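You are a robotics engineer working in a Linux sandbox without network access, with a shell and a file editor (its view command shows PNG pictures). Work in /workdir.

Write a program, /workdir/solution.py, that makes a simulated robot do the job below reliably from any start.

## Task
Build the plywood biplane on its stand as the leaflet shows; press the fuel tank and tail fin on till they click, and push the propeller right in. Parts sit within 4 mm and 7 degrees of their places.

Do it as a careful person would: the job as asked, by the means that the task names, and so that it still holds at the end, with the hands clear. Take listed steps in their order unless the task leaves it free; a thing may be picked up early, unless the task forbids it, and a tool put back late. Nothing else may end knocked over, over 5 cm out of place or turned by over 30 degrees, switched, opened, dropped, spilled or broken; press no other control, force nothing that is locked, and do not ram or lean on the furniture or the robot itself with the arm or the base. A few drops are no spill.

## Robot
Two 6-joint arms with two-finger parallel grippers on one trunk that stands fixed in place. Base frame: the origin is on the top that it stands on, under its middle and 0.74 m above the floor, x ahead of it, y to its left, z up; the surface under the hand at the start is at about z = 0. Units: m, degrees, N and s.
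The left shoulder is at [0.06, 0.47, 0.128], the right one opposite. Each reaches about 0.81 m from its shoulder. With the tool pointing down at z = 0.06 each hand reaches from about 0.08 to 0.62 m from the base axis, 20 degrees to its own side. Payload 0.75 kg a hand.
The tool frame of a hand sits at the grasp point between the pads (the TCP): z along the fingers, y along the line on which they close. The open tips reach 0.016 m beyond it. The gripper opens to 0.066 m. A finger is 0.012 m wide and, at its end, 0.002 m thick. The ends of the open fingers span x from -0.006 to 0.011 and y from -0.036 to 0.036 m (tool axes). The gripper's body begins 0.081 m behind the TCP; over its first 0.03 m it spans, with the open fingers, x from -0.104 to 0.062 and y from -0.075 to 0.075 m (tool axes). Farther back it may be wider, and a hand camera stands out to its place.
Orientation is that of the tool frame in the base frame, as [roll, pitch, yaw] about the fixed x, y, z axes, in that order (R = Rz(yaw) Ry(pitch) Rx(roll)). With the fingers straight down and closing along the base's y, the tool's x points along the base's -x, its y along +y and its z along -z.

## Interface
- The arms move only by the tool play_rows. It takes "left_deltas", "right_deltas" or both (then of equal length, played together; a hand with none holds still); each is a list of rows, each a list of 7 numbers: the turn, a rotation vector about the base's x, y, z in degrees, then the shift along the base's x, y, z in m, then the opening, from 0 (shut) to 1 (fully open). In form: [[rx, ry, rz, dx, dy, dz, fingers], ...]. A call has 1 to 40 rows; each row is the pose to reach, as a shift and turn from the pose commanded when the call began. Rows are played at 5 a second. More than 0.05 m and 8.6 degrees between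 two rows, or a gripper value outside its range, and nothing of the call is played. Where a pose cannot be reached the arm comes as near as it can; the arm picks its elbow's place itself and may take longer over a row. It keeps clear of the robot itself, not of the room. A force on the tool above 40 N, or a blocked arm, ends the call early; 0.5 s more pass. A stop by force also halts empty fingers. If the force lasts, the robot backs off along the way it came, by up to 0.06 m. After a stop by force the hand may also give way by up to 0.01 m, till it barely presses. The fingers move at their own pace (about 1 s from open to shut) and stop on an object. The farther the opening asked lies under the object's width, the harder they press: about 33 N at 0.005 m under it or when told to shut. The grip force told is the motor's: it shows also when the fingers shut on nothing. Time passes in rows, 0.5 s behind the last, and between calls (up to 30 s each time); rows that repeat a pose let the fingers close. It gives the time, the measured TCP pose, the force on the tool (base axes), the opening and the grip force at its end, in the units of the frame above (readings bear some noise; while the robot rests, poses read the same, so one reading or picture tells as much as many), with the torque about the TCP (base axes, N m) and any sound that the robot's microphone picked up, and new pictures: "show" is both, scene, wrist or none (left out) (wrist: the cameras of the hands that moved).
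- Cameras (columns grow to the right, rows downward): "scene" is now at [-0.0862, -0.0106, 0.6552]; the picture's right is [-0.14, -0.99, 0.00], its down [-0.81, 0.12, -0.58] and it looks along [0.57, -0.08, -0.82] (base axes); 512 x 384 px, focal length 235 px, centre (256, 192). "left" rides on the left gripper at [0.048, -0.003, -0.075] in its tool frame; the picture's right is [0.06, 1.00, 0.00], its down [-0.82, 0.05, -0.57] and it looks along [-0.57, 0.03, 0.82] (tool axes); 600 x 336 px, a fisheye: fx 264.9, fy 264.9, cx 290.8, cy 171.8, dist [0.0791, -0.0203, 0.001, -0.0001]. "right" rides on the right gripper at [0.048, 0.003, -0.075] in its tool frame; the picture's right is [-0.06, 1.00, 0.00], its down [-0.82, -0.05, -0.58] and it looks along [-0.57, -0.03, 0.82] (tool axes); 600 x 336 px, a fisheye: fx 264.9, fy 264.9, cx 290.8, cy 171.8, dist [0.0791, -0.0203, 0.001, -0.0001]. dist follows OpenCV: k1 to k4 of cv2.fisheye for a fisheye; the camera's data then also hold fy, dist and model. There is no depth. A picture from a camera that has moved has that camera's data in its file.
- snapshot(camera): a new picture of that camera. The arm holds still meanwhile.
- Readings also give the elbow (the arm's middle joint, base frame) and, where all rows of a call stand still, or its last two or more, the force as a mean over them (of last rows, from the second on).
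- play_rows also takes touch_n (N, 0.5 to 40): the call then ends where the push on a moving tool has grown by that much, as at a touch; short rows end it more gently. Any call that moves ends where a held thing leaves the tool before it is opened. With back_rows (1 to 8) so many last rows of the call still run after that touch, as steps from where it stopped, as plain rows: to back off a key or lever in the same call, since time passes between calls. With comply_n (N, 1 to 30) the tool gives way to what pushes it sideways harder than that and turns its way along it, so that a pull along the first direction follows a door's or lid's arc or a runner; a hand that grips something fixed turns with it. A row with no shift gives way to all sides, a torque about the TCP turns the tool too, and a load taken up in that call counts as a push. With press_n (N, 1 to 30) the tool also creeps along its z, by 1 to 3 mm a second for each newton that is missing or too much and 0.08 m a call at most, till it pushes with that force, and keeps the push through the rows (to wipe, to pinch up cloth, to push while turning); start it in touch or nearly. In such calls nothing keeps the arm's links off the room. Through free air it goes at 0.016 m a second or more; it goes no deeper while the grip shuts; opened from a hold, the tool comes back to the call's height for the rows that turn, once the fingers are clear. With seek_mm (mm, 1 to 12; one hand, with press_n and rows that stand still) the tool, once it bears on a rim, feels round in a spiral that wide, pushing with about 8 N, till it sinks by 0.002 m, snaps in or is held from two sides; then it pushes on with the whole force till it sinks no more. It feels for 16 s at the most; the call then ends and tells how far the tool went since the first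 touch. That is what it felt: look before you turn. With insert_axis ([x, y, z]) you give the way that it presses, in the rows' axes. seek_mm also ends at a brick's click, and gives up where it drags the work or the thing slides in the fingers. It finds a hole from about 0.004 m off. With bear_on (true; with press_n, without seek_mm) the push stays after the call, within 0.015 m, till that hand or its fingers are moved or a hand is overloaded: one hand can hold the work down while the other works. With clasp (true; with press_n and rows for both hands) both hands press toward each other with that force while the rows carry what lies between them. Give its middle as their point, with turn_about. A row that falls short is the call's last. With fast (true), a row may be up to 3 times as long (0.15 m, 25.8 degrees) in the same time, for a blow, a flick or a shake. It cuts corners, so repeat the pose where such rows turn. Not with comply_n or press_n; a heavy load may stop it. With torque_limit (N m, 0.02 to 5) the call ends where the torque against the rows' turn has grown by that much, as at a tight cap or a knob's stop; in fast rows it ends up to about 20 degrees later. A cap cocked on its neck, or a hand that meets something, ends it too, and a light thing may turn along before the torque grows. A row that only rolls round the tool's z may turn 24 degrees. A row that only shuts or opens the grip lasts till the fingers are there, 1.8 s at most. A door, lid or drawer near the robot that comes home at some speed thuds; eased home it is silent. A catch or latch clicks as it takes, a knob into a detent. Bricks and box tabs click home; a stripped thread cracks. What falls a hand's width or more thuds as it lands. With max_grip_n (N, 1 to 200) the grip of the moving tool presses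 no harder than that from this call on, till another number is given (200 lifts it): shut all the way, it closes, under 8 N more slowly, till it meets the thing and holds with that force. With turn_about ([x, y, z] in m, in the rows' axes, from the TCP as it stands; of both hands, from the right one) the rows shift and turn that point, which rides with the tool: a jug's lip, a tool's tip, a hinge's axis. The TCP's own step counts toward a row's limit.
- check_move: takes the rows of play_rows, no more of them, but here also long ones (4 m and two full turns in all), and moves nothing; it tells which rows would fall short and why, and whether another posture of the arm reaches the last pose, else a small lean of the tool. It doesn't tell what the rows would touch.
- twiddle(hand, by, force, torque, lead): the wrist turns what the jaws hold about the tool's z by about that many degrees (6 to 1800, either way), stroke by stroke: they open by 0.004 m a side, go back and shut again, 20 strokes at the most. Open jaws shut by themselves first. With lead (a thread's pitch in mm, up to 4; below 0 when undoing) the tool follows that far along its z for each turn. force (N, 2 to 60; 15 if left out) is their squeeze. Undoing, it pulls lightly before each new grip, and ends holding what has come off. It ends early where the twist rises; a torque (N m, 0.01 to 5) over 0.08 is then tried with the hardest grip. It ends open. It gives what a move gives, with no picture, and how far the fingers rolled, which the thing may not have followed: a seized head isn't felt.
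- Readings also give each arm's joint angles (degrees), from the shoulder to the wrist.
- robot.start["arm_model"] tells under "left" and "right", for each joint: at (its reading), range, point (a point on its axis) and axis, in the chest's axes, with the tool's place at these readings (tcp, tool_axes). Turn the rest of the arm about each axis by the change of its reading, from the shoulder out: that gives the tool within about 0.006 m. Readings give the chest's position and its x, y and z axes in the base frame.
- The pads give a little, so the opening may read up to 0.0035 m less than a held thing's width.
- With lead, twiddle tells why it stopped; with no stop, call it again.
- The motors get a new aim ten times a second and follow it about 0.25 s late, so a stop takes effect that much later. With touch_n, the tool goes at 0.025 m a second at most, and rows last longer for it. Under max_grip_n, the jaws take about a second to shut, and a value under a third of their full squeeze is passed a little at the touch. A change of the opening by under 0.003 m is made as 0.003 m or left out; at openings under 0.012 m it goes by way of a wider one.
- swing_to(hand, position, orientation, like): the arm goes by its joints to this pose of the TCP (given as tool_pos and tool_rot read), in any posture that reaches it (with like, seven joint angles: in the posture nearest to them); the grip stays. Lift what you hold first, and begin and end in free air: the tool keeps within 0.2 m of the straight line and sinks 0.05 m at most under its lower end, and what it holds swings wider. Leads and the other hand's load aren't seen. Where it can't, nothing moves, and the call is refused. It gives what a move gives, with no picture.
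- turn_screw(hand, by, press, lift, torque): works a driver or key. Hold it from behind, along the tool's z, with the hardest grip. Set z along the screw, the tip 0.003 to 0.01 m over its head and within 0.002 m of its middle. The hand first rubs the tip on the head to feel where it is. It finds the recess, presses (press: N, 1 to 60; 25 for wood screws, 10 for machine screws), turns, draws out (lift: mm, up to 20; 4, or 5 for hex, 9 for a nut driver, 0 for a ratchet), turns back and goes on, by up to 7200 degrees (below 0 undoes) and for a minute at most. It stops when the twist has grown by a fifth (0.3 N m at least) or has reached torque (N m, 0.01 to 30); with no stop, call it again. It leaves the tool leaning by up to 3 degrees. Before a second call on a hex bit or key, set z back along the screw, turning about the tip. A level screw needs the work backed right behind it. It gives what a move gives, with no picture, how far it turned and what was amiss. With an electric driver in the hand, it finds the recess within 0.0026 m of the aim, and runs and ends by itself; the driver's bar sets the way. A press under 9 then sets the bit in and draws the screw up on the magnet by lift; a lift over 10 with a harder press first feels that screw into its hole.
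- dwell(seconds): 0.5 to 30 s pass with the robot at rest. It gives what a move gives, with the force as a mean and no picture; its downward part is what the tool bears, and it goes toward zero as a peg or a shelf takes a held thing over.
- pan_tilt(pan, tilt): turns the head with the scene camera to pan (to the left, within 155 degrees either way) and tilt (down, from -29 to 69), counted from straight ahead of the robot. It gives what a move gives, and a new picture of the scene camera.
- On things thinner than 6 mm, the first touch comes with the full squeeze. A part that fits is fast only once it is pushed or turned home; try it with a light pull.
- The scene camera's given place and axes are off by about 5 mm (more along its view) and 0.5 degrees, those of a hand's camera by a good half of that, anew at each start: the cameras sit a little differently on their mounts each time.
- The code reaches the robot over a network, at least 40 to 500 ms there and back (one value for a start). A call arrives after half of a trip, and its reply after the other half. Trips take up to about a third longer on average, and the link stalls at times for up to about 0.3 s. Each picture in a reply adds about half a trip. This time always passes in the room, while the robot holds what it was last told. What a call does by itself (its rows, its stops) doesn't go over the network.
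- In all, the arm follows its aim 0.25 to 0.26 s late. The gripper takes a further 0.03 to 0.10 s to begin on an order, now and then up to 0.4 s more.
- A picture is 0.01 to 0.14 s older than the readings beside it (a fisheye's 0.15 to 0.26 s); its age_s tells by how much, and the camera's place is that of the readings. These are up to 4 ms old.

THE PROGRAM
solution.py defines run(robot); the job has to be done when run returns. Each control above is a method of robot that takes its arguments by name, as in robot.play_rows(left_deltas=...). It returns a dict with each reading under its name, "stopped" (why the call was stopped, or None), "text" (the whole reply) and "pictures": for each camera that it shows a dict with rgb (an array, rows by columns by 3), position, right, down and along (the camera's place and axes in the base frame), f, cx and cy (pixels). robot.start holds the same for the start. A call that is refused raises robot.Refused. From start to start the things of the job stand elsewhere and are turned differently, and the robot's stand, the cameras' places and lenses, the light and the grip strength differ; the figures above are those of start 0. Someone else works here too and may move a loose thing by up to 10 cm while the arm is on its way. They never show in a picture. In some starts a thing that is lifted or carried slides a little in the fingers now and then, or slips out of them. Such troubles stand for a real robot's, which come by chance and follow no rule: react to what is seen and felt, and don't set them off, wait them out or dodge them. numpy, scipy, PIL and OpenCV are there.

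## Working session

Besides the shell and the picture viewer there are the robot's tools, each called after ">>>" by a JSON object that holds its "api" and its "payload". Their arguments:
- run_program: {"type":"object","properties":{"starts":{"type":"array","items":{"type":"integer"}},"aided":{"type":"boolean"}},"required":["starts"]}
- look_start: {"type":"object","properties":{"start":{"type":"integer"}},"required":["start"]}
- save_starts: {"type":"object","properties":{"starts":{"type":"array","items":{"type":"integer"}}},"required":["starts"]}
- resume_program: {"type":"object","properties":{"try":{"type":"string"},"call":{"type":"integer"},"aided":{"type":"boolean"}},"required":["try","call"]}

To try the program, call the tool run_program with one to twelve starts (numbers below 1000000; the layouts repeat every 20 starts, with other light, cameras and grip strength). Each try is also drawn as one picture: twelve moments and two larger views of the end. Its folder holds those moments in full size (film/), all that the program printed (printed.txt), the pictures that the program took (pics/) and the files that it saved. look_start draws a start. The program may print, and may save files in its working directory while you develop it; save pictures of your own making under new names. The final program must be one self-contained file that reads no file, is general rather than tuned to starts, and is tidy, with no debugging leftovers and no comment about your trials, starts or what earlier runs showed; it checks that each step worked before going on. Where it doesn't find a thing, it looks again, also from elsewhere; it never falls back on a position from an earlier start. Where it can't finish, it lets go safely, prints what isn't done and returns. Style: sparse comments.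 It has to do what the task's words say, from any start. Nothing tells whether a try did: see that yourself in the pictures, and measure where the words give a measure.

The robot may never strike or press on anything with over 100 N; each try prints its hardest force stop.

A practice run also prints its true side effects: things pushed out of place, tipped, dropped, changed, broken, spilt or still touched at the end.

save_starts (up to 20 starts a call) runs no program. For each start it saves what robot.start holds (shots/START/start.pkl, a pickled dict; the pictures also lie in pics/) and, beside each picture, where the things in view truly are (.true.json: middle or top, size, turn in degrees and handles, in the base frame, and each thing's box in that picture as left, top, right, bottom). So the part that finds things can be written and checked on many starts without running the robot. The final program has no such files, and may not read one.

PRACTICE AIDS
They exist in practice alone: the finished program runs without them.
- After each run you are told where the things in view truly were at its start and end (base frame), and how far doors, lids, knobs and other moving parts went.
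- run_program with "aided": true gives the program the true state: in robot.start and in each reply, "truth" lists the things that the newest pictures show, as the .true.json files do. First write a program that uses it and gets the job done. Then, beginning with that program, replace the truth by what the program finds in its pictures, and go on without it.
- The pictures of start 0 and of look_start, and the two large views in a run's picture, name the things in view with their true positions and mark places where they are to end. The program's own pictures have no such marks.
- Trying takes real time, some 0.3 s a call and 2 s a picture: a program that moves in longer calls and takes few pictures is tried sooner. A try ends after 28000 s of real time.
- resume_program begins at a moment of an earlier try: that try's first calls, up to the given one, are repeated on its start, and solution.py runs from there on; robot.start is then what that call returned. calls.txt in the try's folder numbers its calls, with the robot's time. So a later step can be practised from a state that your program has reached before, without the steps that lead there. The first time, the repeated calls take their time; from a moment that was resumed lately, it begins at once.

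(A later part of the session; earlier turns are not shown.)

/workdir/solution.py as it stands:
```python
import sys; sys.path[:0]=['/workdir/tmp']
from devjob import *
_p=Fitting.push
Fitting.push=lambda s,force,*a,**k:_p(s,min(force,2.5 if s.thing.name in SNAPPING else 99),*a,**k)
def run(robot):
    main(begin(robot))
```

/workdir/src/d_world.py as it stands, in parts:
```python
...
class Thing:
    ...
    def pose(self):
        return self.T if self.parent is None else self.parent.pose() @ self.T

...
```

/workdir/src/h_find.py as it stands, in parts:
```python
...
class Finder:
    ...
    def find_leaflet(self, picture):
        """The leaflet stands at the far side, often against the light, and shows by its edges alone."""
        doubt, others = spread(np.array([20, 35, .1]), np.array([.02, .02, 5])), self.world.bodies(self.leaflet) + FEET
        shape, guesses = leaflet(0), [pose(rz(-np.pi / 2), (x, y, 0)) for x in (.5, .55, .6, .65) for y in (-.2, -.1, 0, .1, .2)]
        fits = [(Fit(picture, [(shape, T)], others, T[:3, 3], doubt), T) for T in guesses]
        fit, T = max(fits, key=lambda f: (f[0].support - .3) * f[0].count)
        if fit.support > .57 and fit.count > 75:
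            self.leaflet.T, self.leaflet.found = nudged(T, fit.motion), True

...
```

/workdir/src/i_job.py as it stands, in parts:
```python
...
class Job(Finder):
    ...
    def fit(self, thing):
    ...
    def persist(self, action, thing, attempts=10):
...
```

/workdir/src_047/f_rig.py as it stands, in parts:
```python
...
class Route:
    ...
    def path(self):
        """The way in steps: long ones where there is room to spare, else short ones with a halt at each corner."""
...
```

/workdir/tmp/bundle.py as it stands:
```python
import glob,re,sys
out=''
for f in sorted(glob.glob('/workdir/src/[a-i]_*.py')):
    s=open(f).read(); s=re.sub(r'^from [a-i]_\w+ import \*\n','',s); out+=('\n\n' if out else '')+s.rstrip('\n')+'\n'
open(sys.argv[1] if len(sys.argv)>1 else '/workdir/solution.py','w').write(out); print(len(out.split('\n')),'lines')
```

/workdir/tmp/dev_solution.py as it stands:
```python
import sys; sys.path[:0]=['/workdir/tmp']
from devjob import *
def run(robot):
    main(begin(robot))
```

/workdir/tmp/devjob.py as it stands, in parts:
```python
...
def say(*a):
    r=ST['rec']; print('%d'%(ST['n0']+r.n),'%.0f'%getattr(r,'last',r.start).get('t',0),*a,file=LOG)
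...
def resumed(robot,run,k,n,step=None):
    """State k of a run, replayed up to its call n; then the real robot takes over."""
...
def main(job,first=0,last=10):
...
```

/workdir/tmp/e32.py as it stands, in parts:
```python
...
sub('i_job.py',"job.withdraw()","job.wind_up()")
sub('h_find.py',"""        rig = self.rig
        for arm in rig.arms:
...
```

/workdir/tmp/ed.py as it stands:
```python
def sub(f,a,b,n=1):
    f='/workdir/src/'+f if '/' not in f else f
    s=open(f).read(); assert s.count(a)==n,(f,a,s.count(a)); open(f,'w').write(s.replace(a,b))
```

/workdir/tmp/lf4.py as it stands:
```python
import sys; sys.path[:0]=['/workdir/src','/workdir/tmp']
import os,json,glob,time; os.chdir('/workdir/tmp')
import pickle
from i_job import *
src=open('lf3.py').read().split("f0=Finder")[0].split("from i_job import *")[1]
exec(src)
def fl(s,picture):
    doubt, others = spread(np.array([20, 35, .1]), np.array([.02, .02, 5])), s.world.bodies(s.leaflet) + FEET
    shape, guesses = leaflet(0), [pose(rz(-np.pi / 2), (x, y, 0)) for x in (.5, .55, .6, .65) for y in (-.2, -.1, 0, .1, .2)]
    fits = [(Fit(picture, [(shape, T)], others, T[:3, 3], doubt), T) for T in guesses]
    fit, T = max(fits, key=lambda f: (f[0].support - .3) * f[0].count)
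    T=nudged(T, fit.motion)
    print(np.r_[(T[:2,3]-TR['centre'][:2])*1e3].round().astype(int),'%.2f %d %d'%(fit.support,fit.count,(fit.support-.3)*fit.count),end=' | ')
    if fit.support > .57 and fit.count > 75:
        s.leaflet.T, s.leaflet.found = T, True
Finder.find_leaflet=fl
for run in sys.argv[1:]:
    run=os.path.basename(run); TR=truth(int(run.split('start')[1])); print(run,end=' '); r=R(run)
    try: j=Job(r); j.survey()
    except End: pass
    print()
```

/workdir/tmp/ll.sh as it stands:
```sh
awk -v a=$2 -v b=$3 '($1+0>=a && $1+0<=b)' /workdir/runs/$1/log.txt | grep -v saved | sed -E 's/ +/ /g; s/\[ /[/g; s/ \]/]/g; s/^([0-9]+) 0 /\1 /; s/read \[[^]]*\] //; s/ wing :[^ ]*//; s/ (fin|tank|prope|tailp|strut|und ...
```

```bash
cd /workdir/tmp && export OMP_NUM_THREADS=1 && (timeout 560 python3 lf4.py /workdir/runs/047_* /workdir/runs/045_* > lf_a.txt 2>&1 & timeout 560 python3 lf4.py /workdir/runs/046_* /workdir/runs/044_* /workdir/runs/043_* > lf_b.txt 2>&1; wait); cat lf_a.txt lf_b.txt | cut -c1-120
```

```text
047_start243 [-4 -7] 0.81 105 53 | [ 2 -2] 0.94 98 62 | 
047_start247 [5 0] 0.94 69 43 | [ 1 -2] 0.93 103 64 | 
047_start251 [-1  4] 0.72 88 37 | [-6  1] 0.89 114 67 | 
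047_start252 [-17   3] 0.72 96 40 | [-3  6] 0.81 152 77 | 
047_start254 [-8  7] 0.88 64 37 | [-2  2] 0.94 94 59 | 
047_start257 [-9  4] 0.64 87 29 | [-3  2] 0.80 105 52 | 
047_start258 [-3  1] 0.64 126 42 | [ 1 -1] 0.70 157 62 | 
047_start260 [-4  9] 0.95 61 39 | [-4 -2] 0.94 95 61 | 
047_start266 [ 0 -3] 0.87 52 29 | [-3  0] 0.77 132 62 | 
047_start268 [8 0] 0.61 109 33 | [3 7] 0.75 159 71 | 
047_start275 [ 4 -7] 0.79 87 42 | [-2  0] 0.88 147 85 | 
047_start279 [-8 -5] 0.74 88 38 | [-8  4] 0.95 110 71 | 
045_start234 Traceback (most recent call last):
  File "/workdir/tmp/lf4.py", line 19, in <module>
    try: j=Job(r); j.survey()
           ~~~^^^
  File "/workdir/src/i_job.py", line 129, in __init__
    super().__init__(Rig(robot))
                     ~~~^^^^^^^
  File "/workdir/src/f_rig.py", line 110, in __init__
    self.arms = [Arm(self.world, side, robot.start) for side in ('left', 'right')]
                 ~~~^^^^^^^^^^^^^^^^^^^^^^^^^^^^^^^
  File "/workdir/src/e_arm.py", line 16, in __init__
    self.camera = Camera(world, 'camera', inv(self.tool) @ Camera.stated(reply['pictures'][side]), spread(3.2, .35), sel
                                                                         ~~~~~~~~~~~~~~~~~^^^^^^
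KeyError: 'left'
046_start241 [-2 -6] 0.82 115 59 | [-3 -1] 0.84 139 75 | 
046_start242 [14 -1] 0.82 92 47 | [ 4 -4] 0.84 144 77 | 
046_start244 [11 -1] 0.81 87 44 | [1 1] 0.78 163 78 | 
046_start245 [-5  5] 0.81 46 23 | [-3 -6] 0.94 90 57 | 
046_start246 [2 9] 0.68 88 33 | [-2 -2] 0.92 91 56 | 
046_start248 [-6  5] 0.98 41 27 | [-1  5] 0.81 155 78 | 
046_start249 [-5  4] 0.64 114 38 | [-1 -4] 0.69 135 51 | 
046_start250 [-4 -8] 0.74 74 32 | [-9 -2] 0.86 155 86 | 
046_start253 [8 1] 0.76 94 43 | [-5  1] 0.83 135 71 | 
046_start255 [12 -6] 0.90 91 54 | [1 0] 0.87 149 84 | 
046_start256 [-1 -5] 0.79 56 27 | [ 1 -6] 0.94 100 63 | 
046_start259 [-13   5] 1.00 38 26 | [-8  4] 0.79 156 76 | 
044_start239 Traceback (most recent call last):
  File "/workdir/tmp/lf4.py", line 19, in <module>
    try: j=Job(r); j.survey()
           ~~~^^^
  File "/workdir/src/i_job.py", line 129, in __init__
    super().__init__(Rig(robot))
                     ~~~^^^^^^^
  File "/workdir/src/f_rig.py", line 110, in __init__
    self.arms = [Arm(self.world, side, robot.start) for side in ('left', 'right')]
                 ~~~^^^^^^^^^^^^^^^^^^^^^^^^^^^^^^^
  File "/workdir/src/e_arm.py", line 16, in __init__
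    self.camera = Camera(world, 'camera', inv(self.tool) @ Camera.stated(reply['pictures'][side]), spread(3.2, .35), sel
                                                                         ~~~~~~~~~~~~~~~~~^^^^^^
KeyError: 'left'
```

```bash
cd /workdir/tmp && export OMP_NUM_THREADS=1 && python3 - <<'E'
from ed import *
sub('h_find.py',"if fit.support > .57 and fit.count > 75:","if fit.support > .6 and (fit.support - .3) * fit.count > 45:",1)
E
cd /workdir && cp tmp/dev_solution.py solution.py && timeout 500 python3 tmp/fake.py 7 | tail -5; cat > tmp/stub_297.py <<'E'
import sys; sys.path[:0]=['/workdir/tmp']
from devjob import *
E
sed -n 1,200p tmp/devjob.py | grep -n "def resumed" -A32; W=150 bash tmp/ll.sh 049_start297 90 135 | head -60; grep -n "" runs/049_start297/calls.txt | sed -n 118,132p | cut -c1-120
```

```text
done 10
61:def resumed(robot,run,k,n,step=None):
62-    """State k of a run, replayed up to its call n; then the real robot takes over."""
63-    R=Replay(run); job=begin(R,'%s/state_%s.pkl'%(run,k)); R.n=ST['n0']; R.C=R.C[:n+1]; F={}
64-    wrap(Fitting,'__init__',lambda r,s,*a:F.update(f=s))
65-    cmd={}
66-    wrap(Rig,'play',lambda r,rig,arm,*a,**k:cmd.update({arm:arm.command}))
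67-    try: (step or (lambda j:j.fit(j.parts[k])))(job)
68-    except End: pass
69-    ST['n0']=n; ST['rec']=job.rig.robot=Rec(robot); return job,F.get('f')
70-def side_view(rig,b,point,azs,dists=(.16,.19,.22),elevs=(10,20,30)):
71-    obst=rig.world.bodies(b); C=[]
72-    for az,roll,up,elev,dist in itertools.product(azs,(0,180),(-15,0,15),elevs,dists):
73-        d=rz(az*DEG)@ry(elev*DEG)@X; d2=rz(az*DEG)@ry((elev+up)*DEG)@X; right=unit(np.cross(d2,Z)); R=np.c_[right,np.cross(d2,right),d2]@rz(roll*DEG)
74-        Tt=pose(R,point-d*dist)@inv(b.camera.T); q=ik(b.side,Tt)
75-        if reachable(q) and rig.room(b,q,obst,.03,partner=rig.other(b).q)>.014: C.append((.2*abs(q[3])+.2*abs(q[5])+abs(up)*.01+elev*.03+dist*20,(az,elev,dist),Tt))
76-    c=min(C,key=lambda c:c[0]); rig.travel(b,c[2]); return c[1]
77-def tru(job,names=('lower wing','fuselage','wing strut','upper wing')):
78-    T=ST['rec'].truth or []
79-    return ' '.join('%s z%s t%d'%(t['name'][:3],[round(z*1e3) for z in t['foot_top_z']],t['tilt']) for n in names for t in T if t['name']==n)
80-def errs(job,P): return ' '.join('%s%s'%(p.name[:2],err(job,p)[[0,2,4,5]]) for p in P)
81-def named(cls,name):
82-    wrap(cls,name,before=lambda s,*a,**k:say(' >',name,*[getattr(x,'name',x) for x in a]))
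83-for n in('recover','put_down','press','search','look_over','move_aside','drag','reseat'): named(Job,n)
84-wrap(Job,'centre',before=lambda s,t,a:say(' > centre',t.name,len(a)))
85-wrap(Fitting,'withdraw',lambda r,s:say(' > withdraw',s.thing.name,'' if r else 'STUCK'))
86-wrap(Job,'audit',lambda r,s,t:say(' audit' if t in s.done else ' > AUDIT FAILED',t.name,err(s,t)))
87-wrap(Finder,'inspect',lambda r,s,t,*a,**k:t is s.stand and len(s.done)==10 and say('  offsets',' '.join('%s%s'%(p.name[:2],(s.offset(p)*1e3).round(1)) for p in s.done[4:])))
88-wrap(Job,'misfit',lambda r,s,t:ST.update(mis=r))
89-wrap(Finder,'inspect',lambda r,s,t,*a,**k:t.name in PARTS and t.parent is s.bearer(t) and say('   misfit',t.name,(np.array(s.misfit(t))*[1e3,1e3,57,57]).round(1)))
90-_T=Trouble.__init__
91-def _ti(s,*a): Exception.__init__(s,*a); ST['rec'] and say(' TROUBLE',*a)
92-Trouble.__init__=_ti
93-wrap(Job,'fit',lambda r,s,t:(say('DONE',t.name,err(s,t),'clicks',s.rig.clicks),save(s,len(s.done))))
91 look *stand:0.98/182 fusel:0.99/39 *under:0.92/20 *lower:0.90/201
91 stage [1.1 0.6 -1. 1. 0.2 0.2 -2.] seen [0.5 0.4 -4.6] rot [1.7 0.5 0.2] S [278.5 76.6]
93 look *stand:0.98/154 fusel:0.99/36 *under:0.83/45 *lower:0.91/184
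93 stage [0.2 0.2 -5.1 0. 0.1 0.1 -2.] seen [0.2 0.2 -13.7] rot [0.9 -0.2 -0.1] S [278.1 76.3]
95 look *stand:0.99/156 fusel:0.99/44 *under:0.87/53 *lower:0.89/183
95 stage [0. 0. -19. 0. -0. -0. -2.5] seen [0.4 -0. -18.8] rot [0.1 0.4 -0.4] S [278.4 76.4]
99 look *stand:0.99/156 fusel:0.99/60 *under:0.80/38 *lower:0.94/174 fusel:0.93/77
99 DONE lower wing [0.2 0. 0.2 -0.1 -0.2 -1.] clicks 0
103 look stand:1.00/55 fusel:1.00/117 lower:0.66/43 *fusel:0.94/305
103 plan fuselage 1.7 [('right', 18, [0.0, -29.0, 24.0], [0.0, -0.5, -0.9])]
106 look *stand:0.98/25 fusel:0.99/110 lower:0.73/14 *fusel:0.88/157
108 look *stand:1.00/19 fusel:1.00/95 lower:0.92/13 *fusel:0.86/199
111 231 took fuselage w 17.5 [0. -0.1 0.1 -0.1 0.2 -0.2]
113 look *stand:0.00/0 fusel:1.00/113 *fusel:0.55/203
113 plan fuselage 1.6 [('right', 18, [-0.0, -21.0, 39.0], [-0.0, -0.4, -0.9])]
114 237 !! play_rows stopped in row 11 (right hand): the held thing left the tool; the commanded pose is now the measured one
114 237 TROUBLE a move ended early: stopped in row 11 (right hand): the held thing left the tool; the commanded pose is now the measured one
114 237 > recover fuselage
117 241 > search fuselage
119 246 look stand:0.92/54 fusel:0.95/69 lower:0.94/56 upper:0.86/50
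122 look stand:0.92/197 fusel:0.86/97 lower:0.81/30
122 identify fuselage True [326. -42. 21.] [-0.98 0.15 -0.13] z [-0.8 0.6 -0.1]
126 look stand:0.97/74 fusel:0.98/116 lower:0.81/138 *fusel:0.92/187
126 > drag fuselage
126 > drag fuselage
126 TROUBLE no way to pick the fuselage up
126 > recover fuselage
130 look stand:0.98/185 fusel:1.00/73 lower:0.86/35 *fusel:0.80/178
130 > drag fuselage
130 > drag fuselage
130 TROUBLE no way to pick the fuselage up
130 > recover fuselage
133 look stand:0.96/188 fusel:0.99/72 lower:0.88/40 *fusel:0.83/171
133 > drag fuselage
133 > drag fuselage
133 > drag fuselage
133 TROUBLE no way to pick the fuselage up
133 > recover fuselage
118:118 244.9 s play_rows
119:119 246.0 s pan_tilt
120:120 249.4 s play_rows
121:121 251.2 s play_rows
122:122 251.3 s snapshot
123:123 255.6 s play_rows
124:124 261.2 s play_rows
125:125 262.6 s play_rows
126:126 262.6 s snapshot
127:127 267.2 s dwell
128:128 272.9 s play_rows
129:129 276.3 s play_rows
130:130 276.3 s snapshot
131:131 280.4 s dwell
132:132 282.0 s play_rows
```

```bash
cd /workdir && export OMP_NUM_THREADS=1 && cat > tmp/stub_297.py <<'E'
import sys; sys.path[:0]=['/workdir/tmp']
from devjob import *
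def step(j):
    for a in j.rig.arms: a.adrift=False
    j.fuselage.clicks=j.rig.clicks; j.persist(j.fit,j.fuselage)
def run(robot):
    job,_=resumed(robot,'049_start297',2,126,step)
    for a in job.rig.arms: a.adrift=True; a.command=a.tool
    say('resumed',job.fuselage.found,job.fuselage.parent,job.fuselage.pose().round(3))
    if robot is None: return
    main(job)
if __name__=='__main__': run(None)
E
mkdir -p /tmp/w && cd /tmp/w && timeout 550 python3 /workdir/tmp/stub_297.py 2>&1 | tail -20 | cut -c1-160; cat log.txt 2>/dev/null | tail -12 | cut -c1-160
```

```text
a move ended early: stopped in row 11 (right hand): the held thing left the tool; the commanded pose is now the measured one
Traceback (most recent call last):
  File "/workdir/tmp/stub_297.py", line 12, in <module>
    if __name__=='__main__': run(None)
                             ~~~^^^^^^
  File "/workdir/tmp/stub_297.py", line 7, in run
    job,_=resumed(robot,'049_start297',2,126,step)
          ~~~~~~~^^^^^^^^^^^^^^^^^^^^^^^^^^^^^^^^^
  File "/workdir/tmp/devjob.py", line 69, in resumed
    ST['n0']=n; ST['rec']=job.rig.robot=Rec(robot); return job,F.get('f')
                                        ~~~^^^^^^^
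  File "/workdir/tmp/rec.py", line 4, in __init__
    def __init__(s,robot): s.r=robot; s.start=robot.start; s.Refused=robot.Refused; s.f=open('calls.pkl','wb'); pickle.dump(('start',{},robot.start),s.f); s.n=0
                                              ^^^^^^^^^^^
AttributeError: 'NoneType' object has no attribute 'start'
113 0  plan fuselage 1.6  [('right', 18, [-0.0, -21.0, 39.0], [-0.0, -0.4, -0.9])]
114 237   !! play_rows stopped in row 11 (right hand): the held thing left the tool; the commanded pose is now the measured one
114 237  TROUBLE a move ended early: stopped in row 11 (right hand): the held thing left the tool; the commanded pose is now the measured one
114 237  > recover fuselage
117 241  > search fuselage
119 246   look stand:0.92/54 wing :0.98/54 fusel:0.95/69 lower:0.94/56 upper:0.86/50
119 246  leaflet True [602.  50.]
122 0   look stand:0.92/197 fusel:0.86/97 lower:0.81/30
122 0  identify fuselage True [326. -42.  21.] [-0.98  0.15 -0.13] z [-0.8  0.6 -0.1]
126 0   look stand:0.97/74 fusel:0.98/116 lower:0.81/138 *fusel:0.92/187 strut:0.85/50 strut:0.87/33 prope:0.87/25
126 0  > drag fuselage
126 0  > drag fuselage
```

```bash
cd /workdir && cp tmp/stub_297.py solution.py
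```

```text
(no output)
```

>>> {"api": "resume_program", "payload": {"try": "049_start297", "call": 126}}

```text
start 297: the program ran to its end; ended at 1153 s after 413 calls; force stops 0; side effects: none; picture: runs/050_start297/film.png
truly, at the start (base frame, m): biplane stand middle [0.285, 0.077, 0.041], turned 89.0 degrees; undercarriage middle [0.311, -0.128, 0.04], turned -88.0 degrees; lower wing middle [0.328, 0.439, 0.028], turned -90.0 degrees; fuselage middle [0.413, -0.175, 0.051], turned -178.0 degrees; wing strut middle [0.316, -0.21, 0.036], turned -88.0 degrees; wing strut middle [0.317, -0.248, 0.036], turned -88.0 degrees; upper wing middle [0.401, 0.439, 0.028], turned -90.0 degrees; tailplane middle [0.258, 0.512, 0.028], turned -90.0 degrees; propeller middle [0.335, -0.284, 0.043], turned 2.0 degrees; fuel tank middle [0.192, 0.434, 0.007], turned -107.0 degrees; tail fin middle [0.153, 0.268, 0.006], turned -55.0 degrees; fuselage parts board middle [0.361, -0.192, 0.025], turned -88.0 degrees; wing parts board middle [0.333, 0.439, 0.013], turned -90.0 degrees; biplane leaflet middle [0.606, 0.045, 0.133], turned -89.0 degrees
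truly, at the end (base frame, m): biplane stand middle [0.283, 0.074, 0.041], turned 87.0 degrees; undercarriage middle [0.308, 0.072, 0.043], turned -93.0 degrees; lower wing middle [0.308, 0.072, 0.063], turned -94.0 degrees; fuselage middle [0.28, 0.074, 0.101], turned 86.0 degrees; wing strut middle [0.314, 0.15, 0.092], turned 86.0 degrees; wing strut middle [0.303, -0.005, 0.092], turned -94.0 degrees; upper wing middle [0.308, 0.073, 0.121], turned -94.0 degrees; tailplane middle [0.212, 0.08, 0.095], turned 86.0 degrees; propeller middle [0.359, 0.069, 0.086], turned 87.0 degrees; fuel tank middle [0.309, 0.072, 0.131], turned -94.0 degrees; tail fin middle [0.21, 0.079, 0.12], turned 87.0 degrees; wing parts board middle [0.333, 0.439, 0.013], turned -90.0 degrees; fuselage parts board middle [0.36, -0.193, 0.025], turned -88.0 degrees; biplane leaflet middle [0.606, 0.045, 0.133], turned -89.0 degrees
a move ended early: stopped in row 11 (right hand): the held thing left the tool; the commanded pose is now the measured one
done 10
```

```bash
cd /workdir; for r in runs/050_*; do echo "== $r"; grep -E 'TROUBLE| > |!!' $r/log.txt | grep -v 'heard: snap$' | cut -c1-110; grep 'DONE prop' $r/log.txt | sed 's/.*clicks/clicks/'; grep END $r/log.txt | tr -s ' '; done; W=150 bash tmp/ll.sh 050_start297 126 160 | head -40
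```

```text
== runs/050_start297
114 237   !! play_rows stopped in row 11 (right hand): the held thing left the tool; the commanded pose is now
114 237  TROUBLE a move ended early: stopped in row 11 (right hand): the held thing left the tool; the command
114 237  > recover fuselage
117 241  > search fuselage
126 0  > drag fuselage
126 0  > drag fuselage
131 0  > drag fuselage
131 0  > drag fuselage
274 0  > press upper wing (6,)
287 0  TROUBLE the upper wing is not home
287 0  > recover upper wing
324 0  > drag tank
clicks 2
539 1153 END 10 un[ 0.1 0.1 -0.1] lo[ 0.1 0.4 -0.2] fu[ 0.7 -0. -0. ] st[ 0. -1.1 -0.2] st[ 0.2 0.9 -0.1] up[ 0.3 0.1 -0.2] ta[ 0.1 -0.1 0.2] ta[2. 0.3 0.2] fi[ 1.9 -0.2 0.6] pr[-0.8 -1.2 -0.5]
126 look stand:0.97/74 fusel:0.98/116 lower:0.81/138 *fusel:0.92/187
126 > drag fuselage
126 > drag fuselage
126 263 resumed True None [[0.01 -0.6 -0.8 0.35]
131 look stand:0.96/190 fusel:0.99/72 lower:0.87/40 *fusel:0.81/174
131 > drag fuselage
131 > drag fuselage
134 look *stand:1.00/81 fusel:0.85/103 lower:0.81/53 *fusel:0.82/144
136 look *stand:0.99/69 fusel:0.81/104 lower:0.96/31 *fusel:0.86/150
139 296 took fuselage w 25.2 [0.6 -0.1 0.1 -0.1 0.1 -0.1]
141 look *stand:0.99/78 fusel:0.94/57 lower:0.79/33 *fusel:0.94/207
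141 plan fuselage 4.3 bold [('right', 29, [7.0, 25.0, 20.0], [1.0, -0.1, 0.0]), ('left', 18, [0.0, -29.0, 24.0], [0.0, 0.0, -1.0])]
143 look *stand:0.96/126 lower:0.76/101 *fusel:0.83/207
146 look fusel:1.00/65 *fusel:0.72/138
148 look fusel:1.00/70 *fusel:0.70/171
152 325 took fuselage w 17.8 [0.1 -1.7 0. -0.1 -0.1 0.4]
157 look fusel:1.00/23 *fusel:0.67/226
157 plan fuselage 0.2 bold [('left', 18, [0.0, -30.0, 24.0], [-0.0, 0.0, -1.0])]
159 look *stand:0.99/41 fusel:0.99/120 *under:0.00/0 lower:0.83/257 *fusel:0.83/216 upper:0.68/51
159 stage [2.6 2.6 14. 1. 0. 0. 0.] seen [-0.6 0.9 34.7] rot [-2.9 0.5 -0.9] S [278.5 76.5]
```

View /workdir/runs/050_start297/film.png

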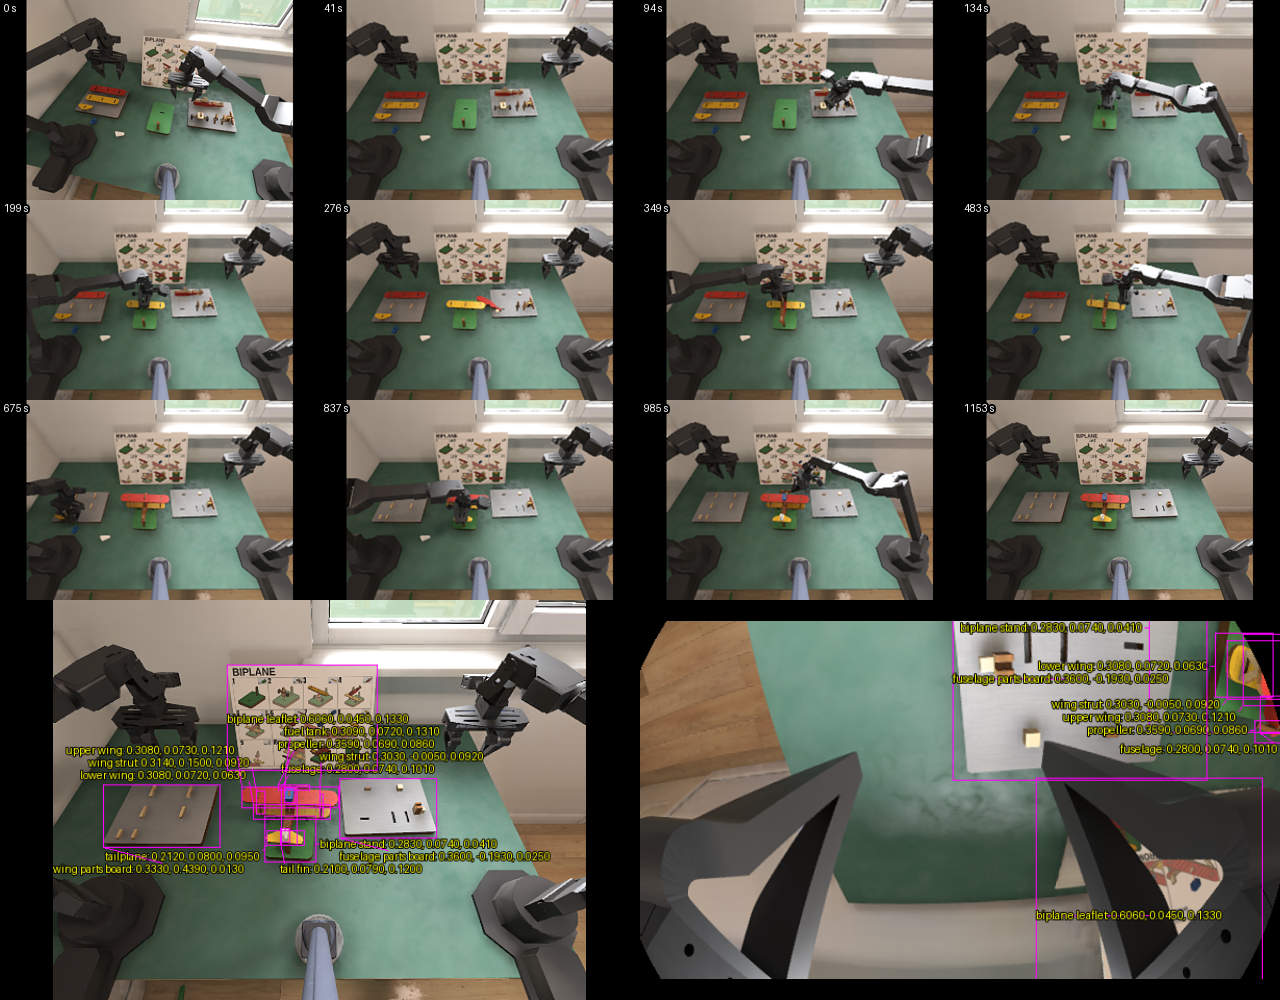

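```bash
cd /workdir && cp tmp/dev_solution.py solution.py && rm -rf src_050 && cp -r src src_050 && python3 tmp/bundle.py tmp/bundle_050.py
```

```text
2367 lines
```

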